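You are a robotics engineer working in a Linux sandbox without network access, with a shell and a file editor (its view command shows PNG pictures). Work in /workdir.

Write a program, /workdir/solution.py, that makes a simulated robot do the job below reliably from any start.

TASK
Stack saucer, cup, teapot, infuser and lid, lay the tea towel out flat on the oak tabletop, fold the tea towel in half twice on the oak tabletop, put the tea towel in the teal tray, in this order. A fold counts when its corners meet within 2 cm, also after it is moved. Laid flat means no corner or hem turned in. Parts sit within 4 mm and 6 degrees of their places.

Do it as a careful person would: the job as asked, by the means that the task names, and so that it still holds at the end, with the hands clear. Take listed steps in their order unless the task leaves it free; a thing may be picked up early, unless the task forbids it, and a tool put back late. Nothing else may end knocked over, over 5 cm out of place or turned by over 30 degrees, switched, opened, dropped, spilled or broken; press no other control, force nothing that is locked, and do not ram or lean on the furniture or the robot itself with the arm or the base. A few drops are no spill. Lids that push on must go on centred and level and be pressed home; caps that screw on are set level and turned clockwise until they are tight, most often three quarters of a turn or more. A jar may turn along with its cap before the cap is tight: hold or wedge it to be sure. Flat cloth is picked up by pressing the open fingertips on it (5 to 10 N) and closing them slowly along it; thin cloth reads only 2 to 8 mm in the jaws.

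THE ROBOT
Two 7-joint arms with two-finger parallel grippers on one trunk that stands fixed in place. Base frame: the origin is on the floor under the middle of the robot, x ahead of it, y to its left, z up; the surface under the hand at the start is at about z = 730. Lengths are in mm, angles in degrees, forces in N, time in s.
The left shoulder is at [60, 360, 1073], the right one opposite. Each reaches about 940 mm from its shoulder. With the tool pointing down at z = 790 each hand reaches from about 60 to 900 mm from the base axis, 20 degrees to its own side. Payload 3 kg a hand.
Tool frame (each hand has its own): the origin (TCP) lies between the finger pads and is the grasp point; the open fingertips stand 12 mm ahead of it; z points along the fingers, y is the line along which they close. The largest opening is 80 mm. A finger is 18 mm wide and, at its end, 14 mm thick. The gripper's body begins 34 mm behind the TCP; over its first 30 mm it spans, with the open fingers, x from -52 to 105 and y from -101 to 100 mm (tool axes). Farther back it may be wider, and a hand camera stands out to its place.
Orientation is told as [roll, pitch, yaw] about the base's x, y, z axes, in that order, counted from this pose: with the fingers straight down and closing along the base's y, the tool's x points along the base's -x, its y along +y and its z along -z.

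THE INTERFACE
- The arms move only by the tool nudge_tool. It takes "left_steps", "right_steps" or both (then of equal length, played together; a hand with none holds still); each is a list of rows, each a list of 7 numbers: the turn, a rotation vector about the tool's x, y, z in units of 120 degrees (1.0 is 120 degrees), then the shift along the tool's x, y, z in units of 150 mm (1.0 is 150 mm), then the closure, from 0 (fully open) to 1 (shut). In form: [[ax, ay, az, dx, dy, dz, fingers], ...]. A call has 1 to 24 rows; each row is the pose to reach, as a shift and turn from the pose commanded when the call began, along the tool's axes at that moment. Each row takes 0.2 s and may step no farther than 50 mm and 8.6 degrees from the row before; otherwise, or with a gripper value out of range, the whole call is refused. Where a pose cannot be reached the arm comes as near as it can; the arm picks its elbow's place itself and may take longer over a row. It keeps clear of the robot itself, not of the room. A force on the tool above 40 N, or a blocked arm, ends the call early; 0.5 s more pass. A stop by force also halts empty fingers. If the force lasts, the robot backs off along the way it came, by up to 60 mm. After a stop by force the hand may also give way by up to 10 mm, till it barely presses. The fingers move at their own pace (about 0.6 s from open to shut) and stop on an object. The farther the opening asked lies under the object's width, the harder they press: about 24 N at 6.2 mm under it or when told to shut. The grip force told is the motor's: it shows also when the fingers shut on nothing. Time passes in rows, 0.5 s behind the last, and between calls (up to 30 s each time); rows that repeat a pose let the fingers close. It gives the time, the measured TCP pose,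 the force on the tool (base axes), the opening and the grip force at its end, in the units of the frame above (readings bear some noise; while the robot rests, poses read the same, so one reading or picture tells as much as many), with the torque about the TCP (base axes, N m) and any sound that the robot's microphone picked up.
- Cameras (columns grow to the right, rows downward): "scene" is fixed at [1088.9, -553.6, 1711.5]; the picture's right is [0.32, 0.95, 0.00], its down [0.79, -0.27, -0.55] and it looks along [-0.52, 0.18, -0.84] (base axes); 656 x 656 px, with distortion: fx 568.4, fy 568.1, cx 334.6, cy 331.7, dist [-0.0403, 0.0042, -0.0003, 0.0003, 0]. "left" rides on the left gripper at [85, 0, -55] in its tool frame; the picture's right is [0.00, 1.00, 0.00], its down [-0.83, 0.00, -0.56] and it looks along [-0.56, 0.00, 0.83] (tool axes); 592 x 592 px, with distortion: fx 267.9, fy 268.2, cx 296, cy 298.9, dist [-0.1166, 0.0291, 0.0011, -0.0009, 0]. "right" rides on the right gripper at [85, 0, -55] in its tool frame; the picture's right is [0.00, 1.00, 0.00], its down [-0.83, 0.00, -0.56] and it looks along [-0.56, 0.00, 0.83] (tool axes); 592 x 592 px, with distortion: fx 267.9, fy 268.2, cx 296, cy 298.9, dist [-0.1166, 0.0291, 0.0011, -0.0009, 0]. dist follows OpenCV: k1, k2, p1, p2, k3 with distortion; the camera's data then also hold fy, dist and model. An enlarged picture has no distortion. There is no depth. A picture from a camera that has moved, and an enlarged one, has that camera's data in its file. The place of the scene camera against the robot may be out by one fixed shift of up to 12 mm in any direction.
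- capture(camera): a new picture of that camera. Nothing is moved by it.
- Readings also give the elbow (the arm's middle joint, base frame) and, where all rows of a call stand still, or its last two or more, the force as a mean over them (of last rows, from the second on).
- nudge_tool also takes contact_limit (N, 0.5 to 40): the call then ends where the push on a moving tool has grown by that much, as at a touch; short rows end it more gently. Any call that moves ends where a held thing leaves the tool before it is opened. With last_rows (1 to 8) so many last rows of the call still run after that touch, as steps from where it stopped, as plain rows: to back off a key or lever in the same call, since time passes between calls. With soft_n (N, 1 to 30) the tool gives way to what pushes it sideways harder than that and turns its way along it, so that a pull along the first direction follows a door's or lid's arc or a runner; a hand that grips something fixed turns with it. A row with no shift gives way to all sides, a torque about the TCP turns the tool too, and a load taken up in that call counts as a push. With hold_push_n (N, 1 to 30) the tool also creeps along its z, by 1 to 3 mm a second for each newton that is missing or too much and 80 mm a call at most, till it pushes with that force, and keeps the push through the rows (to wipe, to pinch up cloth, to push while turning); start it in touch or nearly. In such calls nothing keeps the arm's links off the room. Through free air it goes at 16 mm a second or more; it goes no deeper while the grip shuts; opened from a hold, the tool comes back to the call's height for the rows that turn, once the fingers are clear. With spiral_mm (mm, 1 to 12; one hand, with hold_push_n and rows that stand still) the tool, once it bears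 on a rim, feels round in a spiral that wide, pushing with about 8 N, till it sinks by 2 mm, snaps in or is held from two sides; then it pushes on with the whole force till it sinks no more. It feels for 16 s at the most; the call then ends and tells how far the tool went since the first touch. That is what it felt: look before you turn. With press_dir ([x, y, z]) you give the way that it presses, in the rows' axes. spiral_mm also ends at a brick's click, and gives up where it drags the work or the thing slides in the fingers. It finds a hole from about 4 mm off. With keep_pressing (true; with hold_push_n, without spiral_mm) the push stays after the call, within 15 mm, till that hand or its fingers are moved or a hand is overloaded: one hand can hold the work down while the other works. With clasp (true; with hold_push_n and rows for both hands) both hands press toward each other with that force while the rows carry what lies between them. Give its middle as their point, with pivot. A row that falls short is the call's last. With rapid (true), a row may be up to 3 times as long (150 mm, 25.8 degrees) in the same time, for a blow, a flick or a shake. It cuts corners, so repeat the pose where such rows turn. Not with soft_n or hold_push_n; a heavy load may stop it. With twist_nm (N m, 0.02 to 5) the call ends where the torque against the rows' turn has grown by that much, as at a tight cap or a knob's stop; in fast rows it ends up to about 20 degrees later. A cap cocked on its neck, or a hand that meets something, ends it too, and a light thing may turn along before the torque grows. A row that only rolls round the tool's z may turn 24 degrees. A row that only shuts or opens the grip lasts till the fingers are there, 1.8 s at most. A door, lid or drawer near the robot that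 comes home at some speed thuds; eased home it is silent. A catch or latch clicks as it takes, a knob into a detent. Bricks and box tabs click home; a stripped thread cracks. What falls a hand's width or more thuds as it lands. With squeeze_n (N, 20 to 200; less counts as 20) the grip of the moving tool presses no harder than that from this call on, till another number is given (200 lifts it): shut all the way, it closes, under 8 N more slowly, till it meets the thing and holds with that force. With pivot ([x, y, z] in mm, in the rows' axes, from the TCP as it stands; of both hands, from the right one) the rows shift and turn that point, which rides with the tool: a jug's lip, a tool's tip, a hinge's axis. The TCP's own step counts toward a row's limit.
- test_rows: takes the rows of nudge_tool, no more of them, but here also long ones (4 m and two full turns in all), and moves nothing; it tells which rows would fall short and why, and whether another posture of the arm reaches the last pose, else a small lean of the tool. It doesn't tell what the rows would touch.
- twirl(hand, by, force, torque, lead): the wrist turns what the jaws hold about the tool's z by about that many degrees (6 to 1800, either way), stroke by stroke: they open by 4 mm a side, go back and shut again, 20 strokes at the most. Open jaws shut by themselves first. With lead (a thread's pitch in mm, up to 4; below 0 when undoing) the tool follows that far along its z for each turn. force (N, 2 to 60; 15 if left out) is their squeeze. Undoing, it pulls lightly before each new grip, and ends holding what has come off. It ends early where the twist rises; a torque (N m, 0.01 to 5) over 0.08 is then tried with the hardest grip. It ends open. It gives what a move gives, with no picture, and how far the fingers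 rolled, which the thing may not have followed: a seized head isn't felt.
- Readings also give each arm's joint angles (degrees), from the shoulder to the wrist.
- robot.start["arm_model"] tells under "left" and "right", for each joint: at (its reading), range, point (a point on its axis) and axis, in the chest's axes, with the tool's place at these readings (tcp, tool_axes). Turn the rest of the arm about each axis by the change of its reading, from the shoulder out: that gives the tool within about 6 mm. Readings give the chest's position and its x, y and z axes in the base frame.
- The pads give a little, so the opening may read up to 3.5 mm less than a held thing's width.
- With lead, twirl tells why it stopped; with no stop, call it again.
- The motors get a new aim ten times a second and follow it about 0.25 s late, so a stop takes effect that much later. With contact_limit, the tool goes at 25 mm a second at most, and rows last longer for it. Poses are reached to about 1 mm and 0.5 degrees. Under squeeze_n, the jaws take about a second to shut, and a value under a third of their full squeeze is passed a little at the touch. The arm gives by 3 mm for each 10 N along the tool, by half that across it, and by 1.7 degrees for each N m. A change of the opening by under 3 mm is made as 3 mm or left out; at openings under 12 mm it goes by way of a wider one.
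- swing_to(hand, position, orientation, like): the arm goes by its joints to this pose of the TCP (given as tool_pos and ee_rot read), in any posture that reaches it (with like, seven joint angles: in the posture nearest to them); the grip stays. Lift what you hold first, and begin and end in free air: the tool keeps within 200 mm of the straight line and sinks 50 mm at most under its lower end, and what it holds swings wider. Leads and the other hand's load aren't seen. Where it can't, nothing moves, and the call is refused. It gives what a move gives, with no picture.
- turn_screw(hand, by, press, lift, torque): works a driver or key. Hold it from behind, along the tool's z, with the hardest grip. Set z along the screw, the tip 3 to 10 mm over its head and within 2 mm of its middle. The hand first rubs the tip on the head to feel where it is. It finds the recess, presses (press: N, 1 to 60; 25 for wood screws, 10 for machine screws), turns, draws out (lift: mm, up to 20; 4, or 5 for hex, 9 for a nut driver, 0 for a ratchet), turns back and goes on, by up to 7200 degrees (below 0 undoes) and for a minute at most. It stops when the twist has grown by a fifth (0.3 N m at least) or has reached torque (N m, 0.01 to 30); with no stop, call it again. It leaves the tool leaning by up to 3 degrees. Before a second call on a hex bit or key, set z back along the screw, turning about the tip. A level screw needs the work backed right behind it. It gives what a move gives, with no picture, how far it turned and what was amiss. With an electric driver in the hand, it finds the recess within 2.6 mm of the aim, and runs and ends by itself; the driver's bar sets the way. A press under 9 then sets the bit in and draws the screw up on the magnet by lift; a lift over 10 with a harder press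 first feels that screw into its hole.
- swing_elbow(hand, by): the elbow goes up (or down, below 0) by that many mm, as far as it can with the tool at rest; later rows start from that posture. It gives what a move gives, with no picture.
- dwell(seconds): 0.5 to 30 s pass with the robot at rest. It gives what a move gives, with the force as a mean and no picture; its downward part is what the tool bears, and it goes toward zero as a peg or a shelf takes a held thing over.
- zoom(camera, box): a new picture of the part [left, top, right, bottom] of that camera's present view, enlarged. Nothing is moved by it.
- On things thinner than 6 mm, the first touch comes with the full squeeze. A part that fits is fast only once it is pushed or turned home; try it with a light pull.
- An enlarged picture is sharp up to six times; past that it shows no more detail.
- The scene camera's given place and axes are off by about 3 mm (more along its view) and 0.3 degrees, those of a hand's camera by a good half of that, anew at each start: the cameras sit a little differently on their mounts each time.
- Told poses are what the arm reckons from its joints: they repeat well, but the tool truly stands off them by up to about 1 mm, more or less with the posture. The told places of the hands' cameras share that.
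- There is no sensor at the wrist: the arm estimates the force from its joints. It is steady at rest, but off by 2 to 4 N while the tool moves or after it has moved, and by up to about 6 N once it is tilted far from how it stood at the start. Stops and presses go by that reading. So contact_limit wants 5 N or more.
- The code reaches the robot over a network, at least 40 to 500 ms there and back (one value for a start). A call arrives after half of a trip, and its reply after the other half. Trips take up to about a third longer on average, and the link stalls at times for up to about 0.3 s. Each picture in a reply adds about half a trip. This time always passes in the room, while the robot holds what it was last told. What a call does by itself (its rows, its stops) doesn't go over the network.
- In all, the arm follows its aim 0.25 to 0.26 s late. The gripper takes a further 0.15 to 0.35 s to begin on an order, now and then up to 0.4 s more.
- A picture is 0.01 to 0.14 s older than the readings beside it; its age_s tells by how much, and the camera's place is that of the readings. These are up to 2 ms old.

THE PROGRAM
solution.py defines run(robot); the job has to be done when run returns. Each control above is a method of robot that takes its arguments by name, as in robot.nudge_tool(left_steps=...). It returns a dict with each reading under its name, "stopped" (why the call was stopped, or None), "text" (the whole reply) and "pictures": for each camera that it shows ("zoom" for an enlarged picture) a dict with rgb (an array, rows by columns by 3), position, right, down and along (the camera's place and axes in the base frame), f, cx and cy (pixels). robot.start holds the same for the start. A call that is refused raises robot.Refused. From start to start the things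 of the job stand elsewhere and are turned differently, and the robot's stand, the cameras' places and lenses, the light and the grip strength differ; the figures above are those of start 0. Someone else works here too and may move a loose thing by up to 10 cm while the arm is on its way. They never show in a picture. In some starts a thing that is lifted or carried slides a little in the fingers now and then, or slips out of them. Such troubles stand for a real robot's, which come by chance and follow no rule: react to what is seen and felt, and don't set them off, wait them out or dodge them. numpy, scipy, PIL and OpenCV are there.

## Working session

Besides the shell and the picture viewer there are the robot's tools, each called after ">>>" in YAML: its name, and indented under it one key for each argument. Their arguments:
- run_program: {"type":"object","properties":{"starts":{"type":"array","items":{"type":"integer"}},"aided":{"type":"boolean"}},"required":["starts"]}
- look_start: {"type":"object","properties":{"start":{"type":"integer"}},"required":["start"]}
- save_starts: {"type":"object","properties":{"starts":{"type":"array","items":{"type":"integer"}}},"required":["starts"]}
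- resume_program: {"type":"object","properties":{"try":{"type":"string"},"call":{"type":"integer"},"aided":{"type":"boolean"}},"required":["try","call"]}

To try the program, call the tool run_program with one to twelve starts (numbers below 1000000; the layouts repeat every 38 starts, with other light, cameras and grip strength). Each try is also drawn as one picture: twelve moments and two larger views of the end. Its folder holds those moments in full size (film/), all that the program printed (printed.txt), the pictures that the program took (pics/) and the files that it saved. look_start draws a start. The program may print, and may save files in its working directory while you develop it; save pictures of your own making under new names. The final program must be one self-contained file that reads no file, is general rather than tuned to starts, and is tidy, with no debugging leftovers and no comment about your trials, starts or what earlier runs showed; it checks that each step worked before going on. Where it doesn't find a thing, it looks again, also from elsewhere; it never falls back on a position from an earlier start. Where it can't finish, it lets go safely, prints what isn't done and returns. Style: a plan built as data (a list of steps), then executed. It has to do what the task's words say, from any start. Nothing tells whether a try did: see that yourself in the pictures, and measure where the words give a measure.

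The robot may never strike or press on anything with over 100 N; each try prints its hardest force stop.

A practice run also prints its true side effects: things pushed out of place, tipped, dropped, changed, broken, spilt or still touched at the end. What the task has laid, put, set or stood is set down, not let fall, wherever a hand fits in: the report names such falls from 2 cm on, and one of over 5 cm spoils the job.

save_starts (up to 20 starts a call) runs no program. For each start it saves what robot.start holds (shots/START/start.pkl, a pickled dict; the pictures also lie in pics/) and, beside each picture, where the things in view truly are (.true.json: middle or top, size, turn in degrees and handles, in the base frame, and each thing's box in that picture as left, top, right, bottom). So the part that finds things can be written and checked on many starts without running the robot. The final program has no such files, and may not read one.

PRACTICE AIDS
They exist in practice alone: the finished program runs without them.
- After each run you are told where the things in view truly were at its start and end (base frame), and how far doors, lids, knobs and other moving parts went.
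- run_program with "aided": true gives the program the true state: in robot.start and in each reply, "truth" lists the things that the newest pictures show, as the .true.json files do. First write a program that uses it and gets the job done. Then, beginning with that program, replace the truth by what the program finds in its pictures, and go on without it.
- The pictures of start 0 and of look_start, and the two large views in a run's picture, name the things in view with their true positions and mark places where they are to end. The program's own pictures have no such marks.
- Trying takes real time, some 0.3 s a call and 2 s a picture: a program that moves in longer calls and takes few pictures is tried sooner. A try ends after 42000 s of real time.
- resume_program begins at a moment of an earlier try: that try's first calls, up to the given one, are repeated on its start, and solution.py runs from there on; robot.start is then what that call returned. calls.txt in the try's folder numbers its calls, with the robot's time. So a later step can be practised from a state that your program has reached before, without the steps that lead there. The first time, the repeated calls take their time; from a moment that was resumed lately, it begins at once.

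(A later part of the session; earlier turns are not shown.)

```bash
cd /workdir; cat dev/towel.py
```

```text
# ---------------------------------------------------------------- finding corners in the air

DIAGONAL = 456.0


def beside(tip, toward, back, up, lean):
    return tip - bearing(toward) * back + UP * up, tool_axes(toward, lean)


def approach(hand, tip):
    """The heading along which a hand can best reach up to a point in the air."""
    swing = np.interp(norm((tip - SHOULDER[hand])[:2]), (350.0, 550.0, 650.0, 750.0), (80.0, 60.0, 42.0, 36.0))
    return azimuth(hand, tip) + (swing if hand == "right" else -swing)


def looking_poses(hand, tip):
    side = 1.0 if hand == "right" else -1.0
    return [beside(tip, approach(hand, tip) + side * swing, 215.0, 110.0, 85.0) for swing in (22.0, 0.0, -22.0)]


def reaching_poses(tip, toward):
    """Poses that bring the fingers, pointing upward, round a hanging corner from below."""
    return [beside(tip, toward, *place) for place in ((170.0, -30.0, 120.0), (15.0, -40.0, 125.0), (0.0, 20.0, 125.0))]


def legs_to_look(job, hand, tip):
    first, *rest = looking_poses(hand, tip)
    return [{hand: pose} for pose in job.rig.route(hand, job.rig.aim[hand], first, OPEN) + rest]


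def hang_up(job, holder, twist):
    """Lifts the towel clear of the table, to where the other hand can reach its lower end. Gives that place."""
    taker, options = other(holder), []
    for u, v, h in product(np.arange(-200.0, -39.0, 40.0), np.arange(-100.0, 101.0, 40.0), (300.0, 345.0, 390.0)):
        tip = job.table.at(u, v, h)
        if pointing_for_reach(holder, tip + UP * DIAGONAL)[1]:
            room = min(arm_room(job, taker, *pose) for pose in reaching_poses(tip, approach(taker, tip))[:2])
            distance = norm((tip - SHOULDER[taker])[:2])
            options.append((norm(tip - job.table.at(-100.0, -20.0, 300.0)) / 10.0 + lacking(room, 60.0, 5.0)
                            + lacking(130.0, abs(distance - 570.0), 20.0), tip))
    options.sort(key=lambda option: option[0])
    for rank in RANKS[RANKS < len(options)]:
        tip = options[rank][1]
        toward = approach(taker, tip)
        stages = [raised(job, [holder], 300.0), {holder: (tip + UP * DIAGONAL, toward + 180.0 + twist)}]
        reaching = [{taker: pose} for pose in reaching_poses(tip, toward)]
        if job.rig.can(legs_through(job, stages) + legs_to_look(job, taker, tip) + reaching):
            note('station', holder, rank, options[rank][0], job.table.local(tip))
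            convey(job, stages)
            return tip
    raise Failed("no place was found to hang the towel")


def find_lowest_corner(job, hand, guess):
    """Looks at the hanging towel from three sides, and again if it ends far from the guess."""
    for _ in range(2):
        legs, views = legs_to_look(job, hand, guess), []
        if not job.rig.can(legs):
            break
        for part in (legs[:-2], legs[-2:-1], legs[-1:]):
            job.rig.play(part + [{hand: ()}])
            views.append(job.rig.capture(hand))
            note('look', 'low')
        tip, is_corner = lowest_point(views, guess)
        note('lowest', tip, 'low', is_corner, 'length', norm(tip - job.rig.aim[other(hand)][0]))
        if abs(tip[2] - guess[2]) < 110.0:
            return tip, is_corner
        guess = at_height(guess, np.clip(tip[2] - 30.0, guess[2], guess[2] + 170.0))
    raise Failed("the lower end of the hanging towel was not found")


def levelling_legs(job, taker, tip, toward):
    """Legs that swing two hands from one above the other to side by side, with the tools turning downward."""
    holder = other(taker)
    top = job.rig.aim[holder][0]
    span, legs = np.clip(norm(top - tip) - 70.0, 250.0, 370.0), []
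    for share in (1 / 3, 2 / 3, 1.0):
        line = bearing(toward) * np.sin(share * np.pi / 2) + UP * np.cos(share * np.pi / 2)
        middle = at_height((top + tip) / 2, np.interp(share, (0, 1), ((top + tip)[2] / 2, tip[2] + 120.0)))
        legs.append(poses_of({taker: (middle - line * span / 2, toward), holder: (middle + line * span / 2, toward + 180.0)}))
        if share < 1.0:
            legs[-1][taker] = beside(middle - line * span / 2, toward, 0.0, 0.0, 125.0 * (1.0 - share))
    return legs


def take_lowest_corner(job, holder, twist):
    """Hangs the towel from one hand and takes its lowest corner with the other. Gives how far down that hung."""
    rig, taker = job.rig, other(holder)
    tip, is_corner = find_lowest_corner(job, taker, hang_up(job, holder, twist))
    length = norm(tip - rig.aim[holder][0])
    for swing in (0.0, 12.0, -12.0, 24.0, -24.0):
        toward = approach(taker, tip) + swing
        poses, levelling = reaching_poses(tip, toward), levelling_legs(job, taker, tip, toward)
        if min(arm_room(job, taker, *pose) for pose in poses) > 10.0 and rig.can([{taker: pose} for pose in poses] + levelling):
            break
    else:
        raise Failed("the hand does not get to the hanging corner")
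    rig.move(taker, *poses[:2])
    rig.move(taker, poses[2], (), (None, None, 0.0), step=22.0)
    note('air', swing, rig.width(taker), 'held', rig.capture(taker))
    if not job.holds(taker):
        rig.move(taker, (None, None, OPEN), *poses[1::-1], looking_poses(taker, tip)[1])
        raise Failed("the hanging corner was not gripped")
    if not rig.play(levelling, step=40.0) or not all(map(job.holds, HANDS)):
        raise Failed("the towel slipped out of the fingers")
    note('level', 'held')
    job.cornered = job.cornered | {taker} if is_corner else job.cornered - {taker}
    return length


def hand_over(job, keeper):
    """Brings both hands close together high above the table and lets one of them go."""
    rig, hand, path = job.rig, other(keeper), ((0.0, 630.0),)
    lays = lays_over(job, np.arange(-260.0, -19.0, 40.0), np.arange(-100.0, 121.0, 40.0), np.arange(-150.0, -29.0, 20.0), 1.0)
    here = {hand: p for hand, (p, _) in rig.aim.items()}
    costs = sum(norm(p - here[hand]) for hand, (p, _) in lays.stages(250.0, path)[0].items()) / 30.0
    costs += lacking(-job.table.outside(TABLE_HALF, lays.at(0.0, 0.0)), 100.0)
    convey(job, best_lay(job, "hand the towel over", lays, costs, 250.0, path).stages(250.0, path))
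    rig.move(hand, (None, None, OPEN))
    p, axes = rig.aim[hand]
    p = p + unit(p - rig.aim[keeper][0]) * 130.0
    rig.move(hand, (p, leant_for_reach(hand, p, yaw_of(axes))))


# ---------------------------------------------------------------- laying the towel out

SHORT_SPAN = 295.0
CROWN = ((240.0, 290.0), (232.0, 238.0), (130.0, 182.0), (0.0, 105.0))
SPREAD = ((405.0, 425.0), (400.0, 392.0), (280.0, 320.0), (125.0, 170.0), (50.0, 100.0), (15.0, 50.0), (0.0, 28.0))


def pinching_cost(job, hand, points, spread):
    """A cost for how badly a hand could pinch at points that may turn out so far from these."""
    return (lacking(spare_reach(hand, at_height(points, TABLE_Z + 14.0)), spread)
            + lacking(clear_of_trays(job, points), spread + 30.0)
            + lacking(-job.table.outside(TABLE_HALF, points), spread + 10.0)
            + lacking(clear_of_china(job, points), spread + 70.0))


class Lays:
    """Ways for both hands to lay the towel down, moving square to the line between them with the cloth trailing.

    Each has the middle between the hands at its end, the heading from the left hand to the right one, and each
    hand's yaw against that line.
    """

    def __init__(self, *fields):
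        self.fields = np.broadcast_arrays(*fields)
        self.x, self.y, self.angle, self.side, *self.grips = self.fields

    def __getitem__(self, index):
        return Lays(*(field[index] for field in self.fields))

    def at(self, along, back, h=0.0):
        middle = np.stack([self.x, self.y, np.full_like(self.x, TABLE_Z + h)], -1)
        return middle + bearing(self.angle) * along + bearing(self.angle + 90.0 * self.side) * back

    def stages(self, span, path):
        return [{hand: (self.at(way * span / 2, back, h), self.angle + grip)
                 for hand, way, grip in zip(HANDS, (-1, 1), self.grips)} for back, h in path]


def lays_over(job, us, vs, angles, side):
    u, v, angle = (x.ravel() for x in np.meshgrid(us, vs, angles))
    return Lays(*job.table.at(u, v).T[:2], job.table.angle + angle, side, 0.0, 0.0)


def best_lay(job, what, lays, costs, span, path):
    """Chooses among lays with their costs, and with yaws that twist the cloth in the fingers little."""
    aim = job.rig.aim
    line = heading(aim["right"][0] - aim["left"][0])
    reach = sum(lacking(spare_reach(hand, p), -60.0, 20.0)
                for stage in lays.stages(span, path[::3]) for hand, (p, _) in stage.items())
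    best = np.argsort(costs + reach)[:120, None, None]
    twists = np.meshgrid(*[np.arange(-90.0, 91.0, 30.0)] * 2)
    lays = Lays(*lays[best].fields[:4], *(yaw_of(aim[hand][1]) - line + twist for hand, twist in zip(HANDS, twists)))
    stages = lays.stages(span, path)
    costs = costs[best] + sum((twist / 20.0) ** 2 for twist in twists) + sum(stage_cost(job, x) for x in stages) / 3
    for hand in HANDS:
        roll = wrist_roll(hand, *stages[0][hand]) - wrist_roll(hand, aim[hand][0], yaw_of(aim[hand][1]))
        costs += IMPOSSIBLE * (np.abs(roll) > 190.0)
    lift = raised(job, HANDS, 200.0)
    return lays[choose(job, what, costs, lambda index: [lift] + lays[index].stages(span, path))]


def hang_taut(job, lay, path, longest):
    """Lifts the towel to the start of a path and pulls it taut. Gives how far apart the hands then are."""
    span = norm(job.rig.aim["left"][0] - job.rig.aim["right"][0])
    convey(job, [raised(job, HANDS, 200.0)] + lay.stages(np.clip(span - 15.0, 190.0, longest - 85.0), path[:1]))
    return stretch(job, longest)


def across_line(pinches, line):
    """Ways to pinch, with a cost where the pleat would not run along a line."""
    return [(cost + 12.0 * np.sin(np.radians(yaw - heading(line))) ** 2, point, yaw) for cost, point, yaw in pinches]


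def take_two(job, pairs):
    """Pinches the best of some pairs (cost, tip, tip) with both hands. Tells whether they got to one."""
    options = []
    for cost, *tips in pairs:
        for order in (tips, tips[::-1]):
            line = order[1].point - order[0].point
            ways = {hand: across_line(tip.pinches, line) for hand, tip in zip(HANDS, order)}
            turned = lacking(70.0, abs(wrap(heading(line) - job.table.angle + 90.0)), 4.0)
            lifted = crowding(*(arm_balls(hand, tip.point + UP * 200.0, -UP, heading(line)) for hand, tip in zip(HANDS, order)))
            options += [(cost + more + turned + lifted, poses) for more, poses in press_pairs(job, ways, 40.0)]
    try:
        poses = reachable(job, [option for option in options if option[0] < 300.0], 40.0)
    except Failed:
        return False
    if not pinch(job, poses, 40.0):
        raise Failed("the towel was not gripped by both hands")
    return True


def take_anywhere(job, outline):
    """Pinches the towel with one hand, at best on a square corner far from its middle."""
    ways = [(cost + abs(tip.angle - 90.0) / 6.0 + (240.0 - norm(tip.point - outline.middle)) / 4.0, point, yaw)
            for tip in outline.tips() for cost, point, yaw in tip.pinches]
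    ways += [(110.0, outline.middle, yaw) for yaw in (0.0, 60.0, 120.0)]
    if not pinch(job, reachable(job, [x for hand in HANDS for x in press_poses(job, hand, ways, 44.0)], 44.0), 44.0):
        raise Failed("the towel was not gripped")


def next_corner(lays, keeper, back=165.0):
    """Where the corner a short edge from the keeper's lies, once the towel hung by its diagonal has been trailed."""
    return lays.at(105.0 if keeper == "right" else -105.0, back)


def keeper_cost(job, lays, keeper):
    """The cost of lays if this hand is to keep its corner and the other one is to take the next."""
    hand, corner, touchdown = other(keeper), next_corner(lays, keeper), next_corner(lays, keeper, CROWN[1][0])
    cost = pinching_cost(job, hand, corner, 45.0) + 60.0 * (keeper not in job.cornered)
    cost += lacking(np.minimum(-job.table.outside(TABLE_HALF, touchdown), clear_of_trays(job, touchdown)), 65.0, 5.0)
    return cost + stage_cost(job, {hand: (corner + UP * 14.0, lays.angle), keeper: lays.stages(440.0, CROWN)[-1][keeper]}) / 2


def crown_lays(job):
    """The ways to trail the towel's two free corners on the table, with their costs."""
    lays = lays_over(job, np.arange(-100.0, 141.0, 20.0), np.arange(-160.0, 61.0, 20.0), np.arange(-135.0, -44.0, 15.0), -1.0)
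    costs = np.minimum(*(keeper_cost(job, lays, keeper) for keeper in HANDS))
    costs += np.abs(wrap(lays.angle - job.table.angle + 90.0)) / 10.0
    for (back, h), along in product(CROWN, np.linspace(-230.0, 230.0, 9)):
        hem = lays.at(along, back, h - min(h, 222.0, 380.0 - 1.45 * abs(along)))
        costs += lacking(clear_of_china(job, hem), 35.0, 6.0)
    return lays, costs + sum(lacking(spare_reach(hand, p), -110.0, 12.0) for hand, (p, _) in lays.stages(440.0, CROWN)[-1].items())


def lay_crown(job, lays, costs):
    """Pulls the diagonal taut and trails the corners that hang below it on the table.

    Gives the hand that is to let go, and where the corner next to the other hand should lie.
    """
    lay = best_lay(job, "hang the towel by its diagonal", lays, costs, 450.0, CROWN)
    span = hang_taut(job, lay, CROWN, 475.0) - 8.0
    note('crown', 'held')
    convey(job, lay.stages(span, CROWN), step=30.0)
    keeper = min(HANDS, key=lambda keeper: keeper_cost(job, lay, keeper))
    return other(keeper), next_corner(lay, keeper)


def take_next_corner(job, hand, place):
    """Lets a hand go and pinches with it the corner that lies near a place."""
    keeper = other(hand)
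    p, axes = job.rig.aim[keeper]
    held = at_height(p, TABLE_Z)
    for aside in (0.5, 0.25):
        leant = leant_for_reach(keeper, p, yaw_of(axes), unit(place - held) * aside)
        if job.clearance(p, leant, 0.0, job.posts()) > 20.0 and job.rig.can([{keeper: (p, leant)}]):
            job.rig.move(keeper, (p, leant))
            break
    for gap in (44.0, 56.0):
        release(job, [hand])
        tips = Outline([job.look(place, 340.0)], job.table).tips()
        note('tips', job.table.local(place), [(job.table.local(tip.point)[:2].astype(int), int(tip.angle)) for tip in tips], 'towel')
        ways = [(cost + norm(tip.point - place) / 4.0 + abs(tip.angle - 90.0) / 4.0, point, yaw)
                for tip in tips if 150.0 < norm(tip.point - held) < 290.0 and norm(tip.point - place) < 110.0 and tip.angle < 125.0
                for cost, point, yaw in across_line(tip.pinches, tip.point - held)]
        if not ways:
            raise Failed("the towel's next corner did not show")
        if pinch(job, reachable(job, press_poses(job, hand, ways, gap), gap), gap):
            return
    raise Failed("the towel's next corner was not gripped")


def lane(job):
    """The line between the trays, as a place along the table's v, that the towel is best laid along."""
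    lines = job.table.at(np.linspace(-270.0, 120.0, 14), np.arange(-120.0, 120.0, 2.0)[:, None])
    costs = lacking(clear_of_trays(job, lines).min(1), TOWEL[1] / 2 + 45.0, 20.0)
    costs += lacking(clear_of_trays(job, lines).min(1), TOWEL[1] / 2 + 10.0, 1.0)
    reach = [lacking(spare_reach(hand, lines[:, end] + UP * 14.0), 5.0, 6.0) for hand in HANDS for end in (1, -2)]
    return job.table.local(lines[np.argmin(costs + np.minimum(reach[0] + reach[3], reach[1] + reach[2])), 0])[1]


def spread(job):
    """Draws the towel by the two held corners onto the table, till they are past its near edge."""
    middle = lane(job)
    lays = lays_over(job, np.arange(-380.0, -279.0, 12.5), middle + np.arange(-60.0, 16.0, 15.0), -90.0, 1.0)
    u, v, _ = job.table.local(lays.at(0.0, 0.0)).T
    costs = np.abs(u + 330.0) / 3.0 + np.abs(v - middle) / 3.0
    costs += lacking(clear_of_trays(job, job.table.at(-100.0, v)), TOWEL[1] / 2 + 10.0, 3.0)
    lay = best_lay(job, "spread the towel", lays, costs, 235.0, SPREAD)
    span = hang_taut(job, lay, SPREAD, SHORT_SPAN + 10.0)
    if span > SHORT_SPAN:
        raise Failed("the hands did not have a short edge of the towel")
    note('edge', 'held')
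    convey(job, lay.stages(span - 6.0, SPREAD), step=30.0)
    job.towel = lay.at(0.0, 230.0)


def draw_onto_table(job):
    """Lets the held corners drop over the table's edge and draws the towel back up by its far end."""
    goal = job.table.at(TOWEL[0] - TABLE_HALF[0] - 8.0, lane(job))
    hand = min(HANDS, key=lambda hand: -min(spare_reach(hand, p + UP * 14.0) for p in (goal, goal - job.table.u * 100.0)))
    release(job, [hand])
    outline = Outline([job.look(job.towel, 400.0)], job.table)
    note('laid', outline, 'towel')
    u, v, _ = job.table.local(outline.rim).T
    if u.max() < -170.0:
        raise Failed("too little of the towel lay on the table")
    far = u > u.max() - 90.0
    middle = (v[far].min() + v[far].max()) / 2
    point = job.table.at(np.median(u[far & (np.abs(v - middle) < 50.0)]) - 20.0, middle)
    options = []
    for cost, poses in press_poses(job, hand, [(0.0, goal, job.table.angle)], OPEN):
        p, axes = poses[hand]
        start = at_height(point, p[2])
        options.append((cost + job.pose_cost(hand, start, axes, OPEN, job.posts()), {hand: (start, axes)}))
    poses = reachable(job, options, OPEN)
    press(job, poses, OPEN, 7.0, False)
    release(job, [other(hand)])
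    job.rig.move(hand, (job.rig.aim[hand][0] + goal - point,), (), step=12.0, hold_push_n=7.0,
                 press_dir=[float(x) for x in -poses[hand][1][2]])
    release(job, [hand], OPEN)
    job.towel = goal - job.table.u * 180.0


def set_down_cloth(job):
    """Opens the hands, after laying whatever cloth they hold on the free part of the table."""
    holders = sorted((hand for hand in HANDS if job.holds(hand)), key=lambda hand: spare_reach(hand, job.table.at(-100.0, 0.0, 50.0)))
    release(job, [hand for hand in HANDS if hand not in holders[-1:] and job.rig.gap[hand] < OPEN], OPEN)
    for hand in holders[-1:]:
        job.park(other(hand))
        ends = job.table.grid(200.0, 120.0, 20.0)[:, :, None]
        yaws = yaw_of(job.rig.aim[hand][1]) + np.array([0.0, -60.0, 60.0])
        stages = [{hand: (ends + job.table.u * u + UP * h, yaws)} for u, h in ((160.0, 470.0), (150.0, 330.0), (0.0, 35.0))]
        costs = sum(stage_cost(job, stage) for stage in stages) + norm(ends - job.table.at(-150.0, -20.0)) / 5.0
        costs += lacking(clear_of_china(job, ends), 130.0) + lacking(-job.table.outside(TABLE_HALF, ends), 80.0)
        lift = raised(job, [hand], 300.0)
        index = choose(job, "set the towel down", costs, lambda i: [lift] + [candidate(i, costs.shape, x) for x in stages])
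        job.rig.play(legs_through(job, [lift] + [candidate(index, costs.shape, stage) for stage in stages]), step=35.0)
        job.towel = at_height(job.rig.aim[hand][0], TABLE_Z) + job.table.u * 80.0
        release(job, [hand], OPEN)


def short_edges(outline):
    """Pairs of square corners, with costs, that lie a short edge apart on a towel that is mostly open."""
    pairs = []
    for a, b in combinations(outline.tips(), 2):
        flaws = abs(norm(a.point - b.point) - TOWEL[1]), abs(a.angle - 90.0), abs(b.angle - 90.0)
        depth = abs(np.cross(unit(a.point - b.point), outline.middle - a.point)[2])
        if outline.area > 0.65 * TOWEL.prod() and flaws[0] < 40.0 and max(flaws[1:]) < 22.0 and depth > 145.0:
            pairs.append((sum(flaws) / 2.0, a, b))
    return pairs


def take_short_edge(job, attempt):
    """From the towel in one hand or both, gets to both holding the ends of a short edge."""
    holder = max((hand for hand in HANDS if job.holds(hand)), key=lambda hand: hand in job.cornered)
    for count in range(4):
        if job.holds(other(holder)):
            hand_over(job, holder)
        elif job.rig.gap[other(holder)] < OPEN:
            release(job, [other(holder)], OPEN)
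            job.park(other(holder))
        length = take_lowest_corner(job, holder, (0.0, 70.0, -70.0)[attempt % 3])
        holder = other(holder)
        if length > 410.0 - 10.0 * count:
            lays, costs = crown_lays(job)
            note('crown cost', costs.min(), sorted(job.cornered))
            if costs.min() < 50.0 + 30.0 * count:
                return take_next_corner(job, *lay_crown(job, lays, costs))
    raise Failed("the towel did not hang open")


def open_out(job, attempt):
    """One round of getting a short edge into the hands and spreading the towel by it."""
    if len(job.free_hands()) < 2:
        take_short_edge(job, attempt)
    elif not take_two(job, short_edges(job.outline)):
        take_anywhere(job, job.outline)
        take_short_edge(job, attempt)
    spread(job)
    draw_onto_table(job)


def is_flat(job, outline):
    frame, size = outline.box(job.table.angle)
    corners, deepest = outline.dents(frame, size)
    note('flat', job.table.local(frame.centre), frame.angle - job.table.angle, size, corners, deepest, 'towel')
    return np.all(size > TOWEL - 9.0) and corners.max() < 10.0 and deepest < 10.0


# ---------------------------------------------------------------- folding

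def fold_lengthwise(job):
    """Lifts the towel by both ends of its middle line and lays it down sideways."""
    outline = job.outline
    frame, size = outline.box(job.table.angle)
    ends = [frame.at(u, outline.edges_across(frame, u * 0.92).mean()) for u in (22.0 - size[0] / 2, size[0] / 2 - 22.0)]
    angle = heading(ends[1] - ends[0])
    poses = reachable(job, [option for near in HANDS for option in press_pairs(
        job, {near: [(0.0, ends[0], angle)], other(near): [(0.0, ends[1], angle)]}, 60.0)], 60.0)
    if not pinch(job, poses, 60.0):
        raise Failed("the towel's ends were not gripped")
    creases, sides = np.arange(20.0, 121.0, 10.0)[:, None], np.array([1.0, -1.0])

    def lay(crease, side):
        return [{hand: (at_height(p, TABLE_Z + h) + frame.v * np.asarray((crease - back) * side)[..., None], yaw_of(axes))
                 for hand, (p, axes) in poses.items()} for back, h in ((140, 170), (130, 135), (50, 65), (0, 22))]

    costs = sum(stage_cost(job, stage) for stage in lay(creases, sides)) + ((creases - 70.0) / 20.0) ** 2
    lift = raised(job, HANDS, 170.0)
    i, j = choose(job, "lay the fold down", costs, lambda i: [lift] + lay(creases[i[0], 0], sides[i[1]]))
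    convey(job, [lift], step=30.0)
    convey(job, lay(creases[i, 0], sides[j]), step=25.0)
    release(job, HANDS)
    job.towel = frame.at(0.0, (creases[i, 0] - 60.0) * sides[j])
    job.outline = see_towel(job, closely=True)
    frame, size = job.outline.box(job.table.angle)
    note('fold1', sides[j], job.table.local(frame.centre), frame.angle - job.table.angle, size, [np.diff(job.outline.edges_across(frame, u)) for u in (-160, 160)], 'towel')


def take_with_one_hand(job, point, yaw, gap, stages_of):
    """Pinches the towel at a point with the hand that can best go on through stages. Gives those."""
    options = []
    for hand in HANDS:
        for cost, poses in press_poses(job, hand, [(0.0, point, yaw)], gap):
            options.append((cost + sum(stage_cost(job, x) for x in stages_of(hand, yaw_of(poses[hand][1]))), poses))
    poses = reachable(job, options, gap)
    if not pinch(job, poses, gap, 8.0):
        raise Failed("the towel was not gripped")
    (hand, (_, axes)), = poses.items()
    return hand, stages_of(hand, yaw_of(axes))


def fold_across(job):
    """Lifts the folded strip by its middle and lays it down toward the robot."""
    frame, size = job.outline.box(job.table.angle)
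    middle = frame.at(0.0, 0.0)

    def stages_of(hand, yaw):
        return [{hand: (frame.at(u, 0.0, h), yaw)}
                for u, h in ((0, 120), (0, 235), (110, 225), (100, 185), (-10, 100), (-75, 50), (-95, 24))]

    hand, stages = take_with_one_hand(job, middle, frame.angle + 90.0, OPEN, stages_of)
    convey(job, stages[:2], step=30.0)
    convey(job, stages[2:], step=25.0)
    release(job, [hand])
    job.outline = see_towel(job, closely=True)
    frame, size = job.outline.box(job.table.angle)
    note('fold2', job.table.local(frame.centre), frame.angle - job.table.angle, size, 'towel')


def put_away(job):
    """Takes the packet by its last crease and lays it in the tray."""
    job.tray = find_tray([job.look(job.tray.centre, 330.0)], job.table, tealness, TRAY_HALF, TRAY_RIM) or job.tray
    frame, size = job.outline.box(job.table.angle)
    tray = Frame(job.tray.centre, frame.angle + wrap(job.tray.angle - frame.angle, 180.0))

    def stages_of(hand, yaw):
        turned = yaw + tray.angle - frame.angle
        return ([{hand: (frame.at(u - size[0] / 2, 0.0, h), yaw)} for u, h in ((30, 60), (110, 160), (170, 245))]
                + [{hand: (tray.at(100.0 - 170.0 * s, 0.0, 24.0 + 170.0 * h), turned)}
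                   for s, h in ((0.0, 1.3), (0.03, 1.1), (0.1, 0.9), (0.55, 0.45), (0.85, 0.15), (1.0, 0.0))])

    hand, stages = take_with_one_hand(job, frame.at(18.0 - size[0] / 2, 0.0), frame.angle + 90.0, 60.0, stages_of)
    convey(job, stages[:4], step=30.0)
    convey(job, stages[4:], step=20.0)
    release(job, [hand], 60.0)
    job.towel = tray.centre
    job.outline = see_towel(job)
    note('tray', job.tray.outside(TRAY_HALF, job.outline.rim).max(), 'towel')
```

```bash
cd /workdir; cat dev/dbg.py dev/e22.py dev/m1.py dev/top.py dev/air.py
```

```text
# ---- development only
import os, pickle, re, sys
START = int(re.search(r'start(\d+)', os.getcwd()).group(1)) if re.search(r'start(\d+)', os.getcwd()) else -1
LOG = open('log.txt', 'a', buffering=1) if START >= 0 else sys.stdout
TRUTH = {}
JOB = []
NCALL = [0]
def log(*a): print(*a, file=LOG)
def r1(v): return np.round(np.asarray(v, float), 1).tolist()
STD = ('time_s', 'left_', 'right_', 'chest', 'left joints', 'right joints')
_call = Rig.call
def _logged(self, control, **kw):
    t = time.time()
    if not TRUTH:
        for th in self.robot.start.get('truth') or []: TRUTH[th['name']] = th
    rep = _call(self, control, **kw); NCALL[0] += 1
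    for th in rep.get('truth') or []: TRUTH[th['name']] = th
    s = '#%d %s' % (NCALL[0], control)
    if control in ('nudge_tool', 'swing_to', 'dwell'):
        for h in HANDS:
            if h+'_steps' in kw or kw.get('hand') == h:
                s += ' %s[%d] %s %s F%s w%.1f/%.0f' % (h[0].upper(), len(kw.get(h+'_steps', [])), rep[h+'_tool_pos'], rep[h+'_ee_rot'], rep.get(h+'_mean force', rep[h+'_wrist_force']), rep[h+'_width'], rep[h+'_finger_force'])
        s += ' t=%s' % rep['time_s']
    else: s += ' %s' % kw.get('camera', '')
    if control == 'test_rows' and not any('would fall' in k for k in rep): return rep
    if control in ('capture', 'zoom'):
        pic = list(rep['pictures'].values())[0]
        os.makedirs('shots', exist_ok=True)
        cv2.imwrite('shots/%03d.png' % NCALL[0], np.asarray(pic['rgb'])[..., ::-1])
        pickle.dump(dict(pic={k: v for k, v in pic.items() if k != 'rgb'}, truth=dict(TRUTH), camera=kw['camera'], control=control,
                         cast=self.cast.get(kw['camera']), reading={k: v for k, v in self.reading.items() if k not in ('pictures', 'text', 'truth', 'arm_model')}), open('shots/%03d.pkl' % NCALL[0], 'wb'))
    extra = [l for l in rep.get('text', '').split('\n') if l and not l.startswith(STD)] if control not in ('capture', 'zoom') else []
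    log(s, 'real=%.0f' % (time.time()-t), ('STOP ' + str(rep['stopped'])) if rep.get('stopped') else '', *[e for e in extra if e != rep.get('stopped')])
    return rep
Rig.call = _logged
def truth(rig, name):
    if not TRUTH:
        for th in rig.robot.start.get('truth') or []: TRUTH[th['name']] = th
    return TRUTH[name]
def corners(rig, say=True):
    t = truth(rig, 'tea towel'); C = np.array(t['own_corners'])
    if say: log('   towel', C.astype(int).tolist(), t['lies_open'], t['top_z'], 'sides', [int(norm(C[i]-C[(i+1) % 4])) for i in range(4)])
    return C

NAMES = dict(saucer='blue-rimmed saucer', cup='wide teacup', teapot='little teapot', infuser='tea infuser', lid='teapot lid')
def fmt(a):
    if isinstance(a, Part):
        t = TRUTH.get(NAMES[a.name])
        if not t: return a.name
        c = np.array(t['centre'], float)-(14*bearing(t['yaw']) if a is CUP else 0)
        return '%s[true %s y%d t%d]' % (a.name, r1(c), t['yaw'], t['tilt'])
    if isinstance(a, Placing): return 'foot%s tilt%s h%.0f' % (r1(a.foot), r1(np.degrees(a.axis[:2])), a.handle)
    if isinstance(a, Frame): return 'frame%s %.1f' % (r1(a.centre[:2]), a.angle)
    if isinstance(a, View): return ''
    if isinstance(a, Outline): return 'outline(%.0f%% sure %.2f)' % (a.area/TOWEL.prod()*100, a.sure.mean())
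    if isinstance(a, str) and a == 'towel':
        t = TRUTH.get('tea towel')
        if not t or not JOB or not JOB[0].table: return a
        return 'TRUE%s %s' % (str([np.round(JOB[0].table.local(c)).astype(int).tolist() for c in t['own_corners']]).replace(' ', ''), t['lies_open'])
    if isinstance(a, str) and a == 'low' and 'tea towel' in TRUTH:
        C = np.array(TRUTH['tea towel']['own_corners']); i = np.argsort(C[:, 2]); return 'LOW%d%s next+%d' % (i[0], str(C[i[0]].astype(int).tolist()).replace(' ', ''), C[i[1], 2] - C[i[0], 2])
    if isinstance(a, str) and a == 'held' and 'tea towel' in TRUTH:
        C = np.array(TRUTH['tea towel']['own_corners']); rig = JOB[0].rig
        return ' '.join('%s:c%d@%d' % (h[0], np.argmin(norm(C - rig.pose(h)[0])), norm(C - rig.pose(h)[0]).min()) for h in HANDS) + ' sides' + str([int(norm(C[i] - C[(i + 1) % 4])) for i in range(4)]).replace(' ', '')
    if isinstance(a, (float, np.floating)): return '%.2f' % a
    if isinstance(a, np.ndarray): return str(r1(a))
    if isinstance(a, (tuple, list)): return '(' + ' '.join(fmt(x) for x in a) + ')'
    return str(a)
def note(*a): log('   >', *[fmt(x) for x in a])
def setup(job):
    rig = job.rig; T = lambda n: truth(rig, n)
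    t = T('oak tabletop'); job.table = tb = Frame(np.array(t['top'], float), t['yaw'] + 90)
    t = TRUTH.get('basket'); job.tray = Frame(np.array(t['top'], float), t['yaw'] + 90) if t else Frame(tb.at(-80, -300), tb.angle)
    job.tea_tray = Frame(tb.at(-71, 278), tb.angle); z = 4.
    for p in PARTS: job.placings[p] = Placing(tb.at(-176, 230, z), UP, tb.angle); z += p.seat
    job.placings[SAUCER] = Placing(tb.at(-176, 230, 4.), UP); job.towel = tb.at(-50, 0)
    job.placings[Part('other', 110., 72., 0, (), ())] = Placing(tb.at(0, 290, 4.), UP)
LIMIT = 190
def run(robot):
    job = Job(robot); JOB.append(job); setup(job)
    try:
        for it in range(8):
            if len(job.free_hands()) == 2:
                release(job, [h for h in HANDS if job.rig.gap[h] < OPEN], OPEN)
                job.outline = see_towel(job); note('STATE', it, job.rig.reading['time_s'])
                if is_flat(job, job.outline): break
            if job.rig.reading['time_s'] > LIMIT: break
            try: open_out(job, it)
            except Failed as e: note('FAILED', e, job.rig.reading['time_s'])
    except Exception:
        import traceback; log(traceback.format_exc())
def run(robot):
    job = Job(robot)
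    try:
        survey(job); note('survey', job.table, job.tray, job.tea_tray, *[x for kv in job.placings.items() for x in kv])
        for part, base in zip(PARTS[1:], PARTS):
            for attempt in range(3):
                try: stack(job, part, base); break
                except Failed as e: note('FAILED', e)
            else: break
    except Failed as e: note('FAILED', e)
    job.park(*HANDS)
# top-down ortho crops of logged shots with true corners: python dev/top.py RUN_startN out cols shot...  (or 'tips')
exec(open('/workdir/dev/ld.py').read())
import re
def top(run,n,half=260,px=1.0,at=None):
    v,d=shot(run,n); T=d['truth']; N=int(re.search(r'start(\d+)',glob.glob('/workdir/runs/%s'%run)[0]).group(1)); t=start(N%38)[1]['oak tabletop']
    tb=Frame(np.array(t.get('top',t.get('centre')),float),t['yaw']+90); C=np.array(T['tea towel']['own_corners'])
    mid=v.origin+v.axes[2]*(730-v.origin[2])/v.axes[2][2] if at is None else tb.at(*at)
    low=C[C[:,2]<745]
    if at is None and len(low): mid=low.mean(0)
    f=Frame(mid,tb.angle); P=f.grid(half,half,px,2.)[::-1,::-1]; im=np.ascontiguousarray(sample(v,P))
    for i,c in enumerate(C):
        g=v.origin+(c-v.origin)*(732-v.origin[2])/(c[2]-v.origin[2]); u,w,_=f.local(g); q=(int((half-w)/px),int((half-u)/px))
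        if abs(q[0])<5000 and abs(q[1])<5000: cv2.circle(im,q,4,(255,0,0),1); cv2.putText(im,str(i),(q[0]+5,q[1]),0,0.45,(255,0,0),1)
    cv2.putText(im,'%d/%d'%(N,n),(3,14),0,0.5,(0,0,255),1); return im
def before(run,key):
    out=[];last=None
    for l in open(glob.glob('/workdir/runs/%s/log.txt'%run)[0],errors='ignore'):
        m=re.match(r'#(\d+) (capture|zoom)',l)
        if m: last=int(m.group(1))
        if l.startswith('   > '+key): out.append(last)
    return out
if __name__=='__main__':
    key,cols,half,px,limit=sys.argv[1],int(sys.argv[2]),int(sys.argv[3]),float(sys.argv[4]),int(sys.argv[5]); ims=[]
    for run in sys.argv[6:]: ims+=[top(run+'/',n,half,px) if 0 else top(run,n,half,px) for n in before(run,key)[:limit]]
    save(tile(ims,cols))
# triples of looks at the hanging towel: python dev/air.py RUN:start:k ...
exec(open('/workdir/dev/ld.py').read())
import re
def triples(run):
    out=[];last=[]
    for l in open('/workdir/runs/%s/log.txt'%run,errors='ignore'):
        m=re.match(r'#(\d+) (capture|zoom)',l)
        if m: n=int(m.group(1))
        if l.startswith('   > look'): last.append(n)
        if l.startswith('   > lowest'): out.append((last,np.array(eval(re.search(r'\[.*?\]',l).group(0))))); last=[]
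    return out
def side(v,c,C,tip,half=130,px=1.0):
    d=unit(at_height(c-v.origin,0)); r=np.cross(d,UP); x=np.arange(-half,half,px); z=np.arange(half*1.6,-half*0.4,-px)
    im=np.ascontiguousarray(sample(v,c+x[None,:,None]*r+z[:,None,None]*UP))
    for i,p in enumerate(list(C)+[tip]):
        g=v.origin+(p-v.origin)*((c-v.origin)@d)/((p-v.origin)@d); q=(int(((g-c)@r+half)/px),int((half*1.6-(g-c)[2])/px))
        cv2.circle(im,q,3,(255,0,0) if i<4 else (0,0,255),1); 
        if i<4: cv2.putText(im,str(i),(q[0]+4,q[1]),0,0.4,(255,0,0),1)
    return im
if __name__=='__main__':
    ims=[]
    for a in sys.argv[1:]:
        r,s,k=a.split(':'); run='%s_start%s'%(r,s); ns,tip=triples(run)[int(k)]
        for n in ns:
            v,d=shot(run,n); C=np.array(d['truth']['tea towel']['own_corners']); im=side(v,tip,C,tip); cv2.putText(im,a[4:],(3,14),0,0.5,(0,0,255),1); ims.append(im)
    save(tile(ims,6))
```

```bash
cd /workdir; cat dev/mock.py; cat dev/e23.py
```

```text
# smoke test of solution.py on a kinematics-free mock robot: python dev/mock.py START [-v]
import sys, pickle, json, inspect as insp, numpy as np, cv2, time
from scipy.spatial.transform import Rotation
G={'__name__':'sol'}; exec(compile(open('/workdir/solution.py').read(),'solution.py','exec'),G)
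globals().update({k:G[k] for k in ('Frame','TOOL_DOWN','CAMERA_AT','CAMERA_AXES','UP','Placing','PARTS','bearing','norm','unit','at_height')})
N=int(sys.argv[1]); S=pickle.load(open('/workdir/shots/%d/start.pkl'%N,'rb')); T={}
for c in ('scene','left','right'):
    d=json.load(open('/workdir/shots/%d/pics/000_%s.true.json'%(N,c)))
    for t in (d if isinstance(d,list) else d['things']): T[t['name']]=t
t=T['oak tabletop']; TB=Frame(np.array(t.get('top',t.get('centre')),float),t['yaw']+90)
def rect(u,v,a,b): return TB.at(u+np.array([-a,a,a,-a])/2,v+np.array([-b,-b,b,b])/2)
class Mock:
    class Refused(Exception): pass
    def __init__(s):
        s.start=dict(S,truth=list(T.values())); s.r={k:v for k,v in S.items() if k not in('pictures','truth')}; s.t=0; s.state='heap'; s.rounds=0; s.calls=0
        s.pose={h:(np.array(S[h+'_tool_pos'],float),Rotation.from_euler('xyz',S[h+'_ee_rot'],degrees=True).as_matrix()@TOOL_DOWN) for h in('left','right')}
    def reply(s,stopped=None,**k):
        for h,(p,a) in s.pose.items(): s.r[h+'_tool_pos']=p.round(2).tolist(); s.r[h+'_ee_rot']=Rotation.from_matrix(a@TOOL_DOWN).as_euler('xyz',degrees=True).round(2).tolist()
        s.r['time_s']=round(s.t,1); s.calls+=1; return dict(s.r,stopped=stopped,text='',**k)
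    def frames(s): return {f.function:f.frame.f_locals for f in insp.stack(0)}
    def nudge_tool(s,**k):
        F=s.frames(); stopped=None
        for h in('left','right'):
            rows=k.get(h+'_steps')
            if not rows: continue
            R=np.array(rows); assert 1<=len(R)<=24 and R.shape[1]==7 and np.isfinite(R).all()
            assert norm(np.diff(np.vstack([np.zeros(3),R[:,3:6]*150]),axis=0)).max()<=(150.01 if k.get('rapid') else 50.01)
            q=Rotation.from_rotvec(np.vstack([np.zeros(3),R[:,:3]*120]),degrees=True); d=(q[:-1].inv()*q[1:]).as_rotvec(degrees=True)
            assert np.all((norm(d)<(25.8 if k.get('rapid') else 8.61))|((norm(d[:,:2])<1e-3)&(norm(d)<24))),d
            p,a=s.pose[h]; r=R[-1].copy()
            if 'stretch' in F: stopped='touch'; r[3:6]*=max(0,1-(30 if F['stretch']['longest']>400 else 60)/2/norm(r[3:6]*150))
            if 'lower' in F and 'contact_limit' in k: stopped='touch'; r[3:6]*=1-F['lower']['beyond']/norm(r[3:6]*150)
            p,a=p+a@r[3:6]*150,a@q[-1].as_matrix()
            if 'hold_push_n' in k: p=at_height(p,744.)
            s.pose[h]=(p,a); w=80*(1-r[6]); part=next((f['part'] for f in F.values() if isinstance(f.get('part'),G['Part'])),None)
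            s.r[h+'_width']=w if w>1 else part.jaws[1] if part and part.jaws else 2.0
        s.t+=0.2*len(R)+0.8
        if 'release' in F and F['release']['hands']: s.dropped=s.pose[F['release']['hands'][0]][0]
        if 'spread' in F and 'stretch' in F: s.rounds+=1
        for name in('shift_tip','spread','draw_onto_table','fold_lengthwise','fold_across','put_away'):
            if name in F and 'release' in F: s.state=name
        return s.reply(stopped)
    def test_rows(s,**k):
        assert all(len(v)<=24 for v in k.values()); return {'text':''}
    def dwell(s,**k): return s.reply()
    def towel(s):
        F=s.frames()
        if 'take_next_corner' in F:
            f=F['take_next_corner']; tip=at_height(f['place'],730); p=at_height(f['held'],730); w=np.cross(UP,unit(p-tip))*np.sign(np.cross(p-tip,TB.u)[2])*150
            return np.array([tip,p,tip+w])
        if 'draw_onto_table' in F:
            f=F['draw_onto_table']; return rect(TB.local(f['job'].towel)[0]-60,TB.local(f['job'].towel)[1],392,270)
        if s.state=='shift_tip': return np.array([TB.at(-105,-75),TB.at(-20,-20),TB.at(-40,70),at_height(s.dropped,730)+unit(at_height(s.dropped-TB.at(-50,30),0))*25,TB.at(-110,10)])
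        if s.state=='draw_onto_table' and s.rounds==1: return np.array([TB.at(-276,-150),TB.at(60,-150),TB.at(116,-90),TB.at(116,120),TB.at(-276,120)])
        return {'heap':TB.at([-70,-105,-20,80,-10],[30,-75,-40,100,70]),'spread':rect(-150,0,272,270),'draw_onto_table':rect(-80,14 if N==4 else -28,392,270),'fold_lengthwise':rect(-70,0,392,134),'fold_across':rect(-80,0,194,134),'put_away':rect(-80,-300,194,134)}[s.state]
    def capture(s,camera,name=None):
        pic=dict(S['pictures'][camera])
        if camera!='scene':
            p,a=s.pose[camera]; ax=CAMERA_AXES@a.T; pic.update(position=p+a@CAMERA_AT,right=ax[0],down=ax[1],along=ax[2])
        n=pic['rgb'].shape[0]; px=np.stack(np.meshgrid(np.arange(n),np.arange(n)),-1).reshape(-1,1,2).astype(np.float32)
        xy=cv2.undistortPoints(px,np.array([[pic['f'],0,pic['cx']],[0,pic['fy'],pic['cy']],[0,0,1]]),np.array(pic['dist'],float))[:,0]
        ray=np.c_[xy,np.ones(len(xy))]@np.array([pic['right'],pic['down'],pic['along']]); o=np.array(pic['position'])
        rgb=np.full((n*n,3),90,np.uint8)
        for poly,h,col in((rect(0,0,572,840),0,(185,144,98)),(rect(-71,278,350,240),14,(150,95,62)),(rect(-80,-300,250,182),35,(50,125,125)),(s.towel(),2,(190,200,70))):
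            P=o+ray*((730+h-o[2])/np.minimum(ray[:,2:],-1e-3)); m=np.zeros((1500,1500),np.uint8)
            cv2.fillPoly(m,[((poly[:,:2]+[200,900])*16).astype(np.int32)],1,shift=4); ij=np.clip(np.round(P[:,:2]+[200,900]),0,1499).astype(int)
            rgb[m[ij[:,1],ij[:,0]]>0]=col
        F=s.frames()
        if 'take_lowest_corner' in F:
            top=s.pose[F['take_lowest_corner']['holder']][0]; L=400 if F['take_short_edge']['count']==0 else 450; tip=top+[40,-30,-L]
            V=G['View'](dict(pic,rgb=np.zeros((n,n,3),np.uint8))); m=np.full((n,n,3),90,np.uint8)
            for poly in ([tip,tip+[60,60,80],tip+[0,0,200],tip+[-60,-60,80]],): cv2.fillPoly(m,[V.project(np.array(poly)).astype(np.int32)],(190,200,70))
            rgb=m
        pic['rgb']=rgb.reshape(n,n,3); return s.reply(pictures={name or camera:pic})
    def zoom(s,camera,box): return s.capture(camera,'zoom')
AT=[(-176,230),(-41,230),(47,307),(-106,353),(-193,353)]
G['search_parts']=lambda views,parts,table,taken=():{p:Placing(TB.at(*AT[PARTS.index(p)],4.),UP) for p in parts}
G['handle_heading']=lambda v,p,pl: pl.handle or TB.angle+90
G['fit_part']=lambda v,p,g,search=6.:(Placing(g.foot.copy(),g.axis,g.handle),0.7)
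G['mark_match']=lambda *a,**k:0.9
if 'log' in G:
    cv2.imwrite=lambda *a:None; G['os'].makedirs=lambda *a,**k:None; G['open']=lambda *a:open('/dev/null','wb')
    G['log']=lambda *a: print(*[(str(x)[-700:] if 'Traceback' in str(x) else str(x))[:1500 if 'Traceback' in str(x) else 200] for x in a]) if '-v' in sys.argv or any(k in ' '.join(map(str,a)) for k in('FAILED','Traceback')) else None
m=Mock(); t=time.time(); G['run'](m); print(N,'state',m.state,'sim s',round(m.t),'calls',m.calls,'cpu %.0f'%(time.time()-t))
def run(robot):
    rig = Rig(robot); h = 'right'
    def say(t): log('   >', t, rig.width(h), rig.reading[h + '_finger_force'], rig.reading['time_s'])
    def row(c, **k): rig.call('nudge_tool', right_steps=[[0, 0, 0, 0, 0, 0, x] for x in c], **k)
    say('start'); row([1], squeeze_n=25); say('sq25'); row([1], squeeze_n=200); say('sq200'); row([0.99, 1]); say('.99'); row([0.94, 1]); say('.94')
    p0, axes = rig.pose(h); rig.aim[h] = (p0, axes)
    for k, (d, mode) in enumerate((((-45, -30, 0), 0), ((-80, -70, 0), 1), ((-20, -40, 0), 0), ((-150, -110, 0), 1), ((-60, -20, 0), 2), ((-110, -100, 0), 2))):
        rig.move(h, (None, None, 44.), (at_height(rig.aim[h][0], 800),))
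        p = at_height(p0 + d, 747.); rig.move(h, (at_height(p, 800), axes, 44.), (p + UP * 6,), step=30.)
        push = dict(hold_push_n=9., squeeze_n=200.)
        if mode == 0:
            rig.play([{h: (), 'rows': 6}, {h: (None, None, 24.), 'rows': 2}, {h: (None, None, 9.)}], **push); say('pre')
            rig.move(h, (rig.aim[h][0] + UP * 3.,), (None, None, 0.)); 
        elif mode == 1:
            rig.play([{h: (), 'rows': 6}, {h: (None, None, 24.), 'rows': 2}, {h: (None, None, 0.)}], **push)
        else:
            rig.play([{h: (), 'rows': 6}, {h: (None, None, 24.), 'rows': 2}, {h: (None, None, 14.)}], **push); say('pre')
            rig.move(h, (rig.aim[h][0] + UP * 3.,), (None, None, 0.)); 
        say('shut %d' % mode); rig.move(h, (rig.aim[h][0] + UP * 25.,)); say('up')
```

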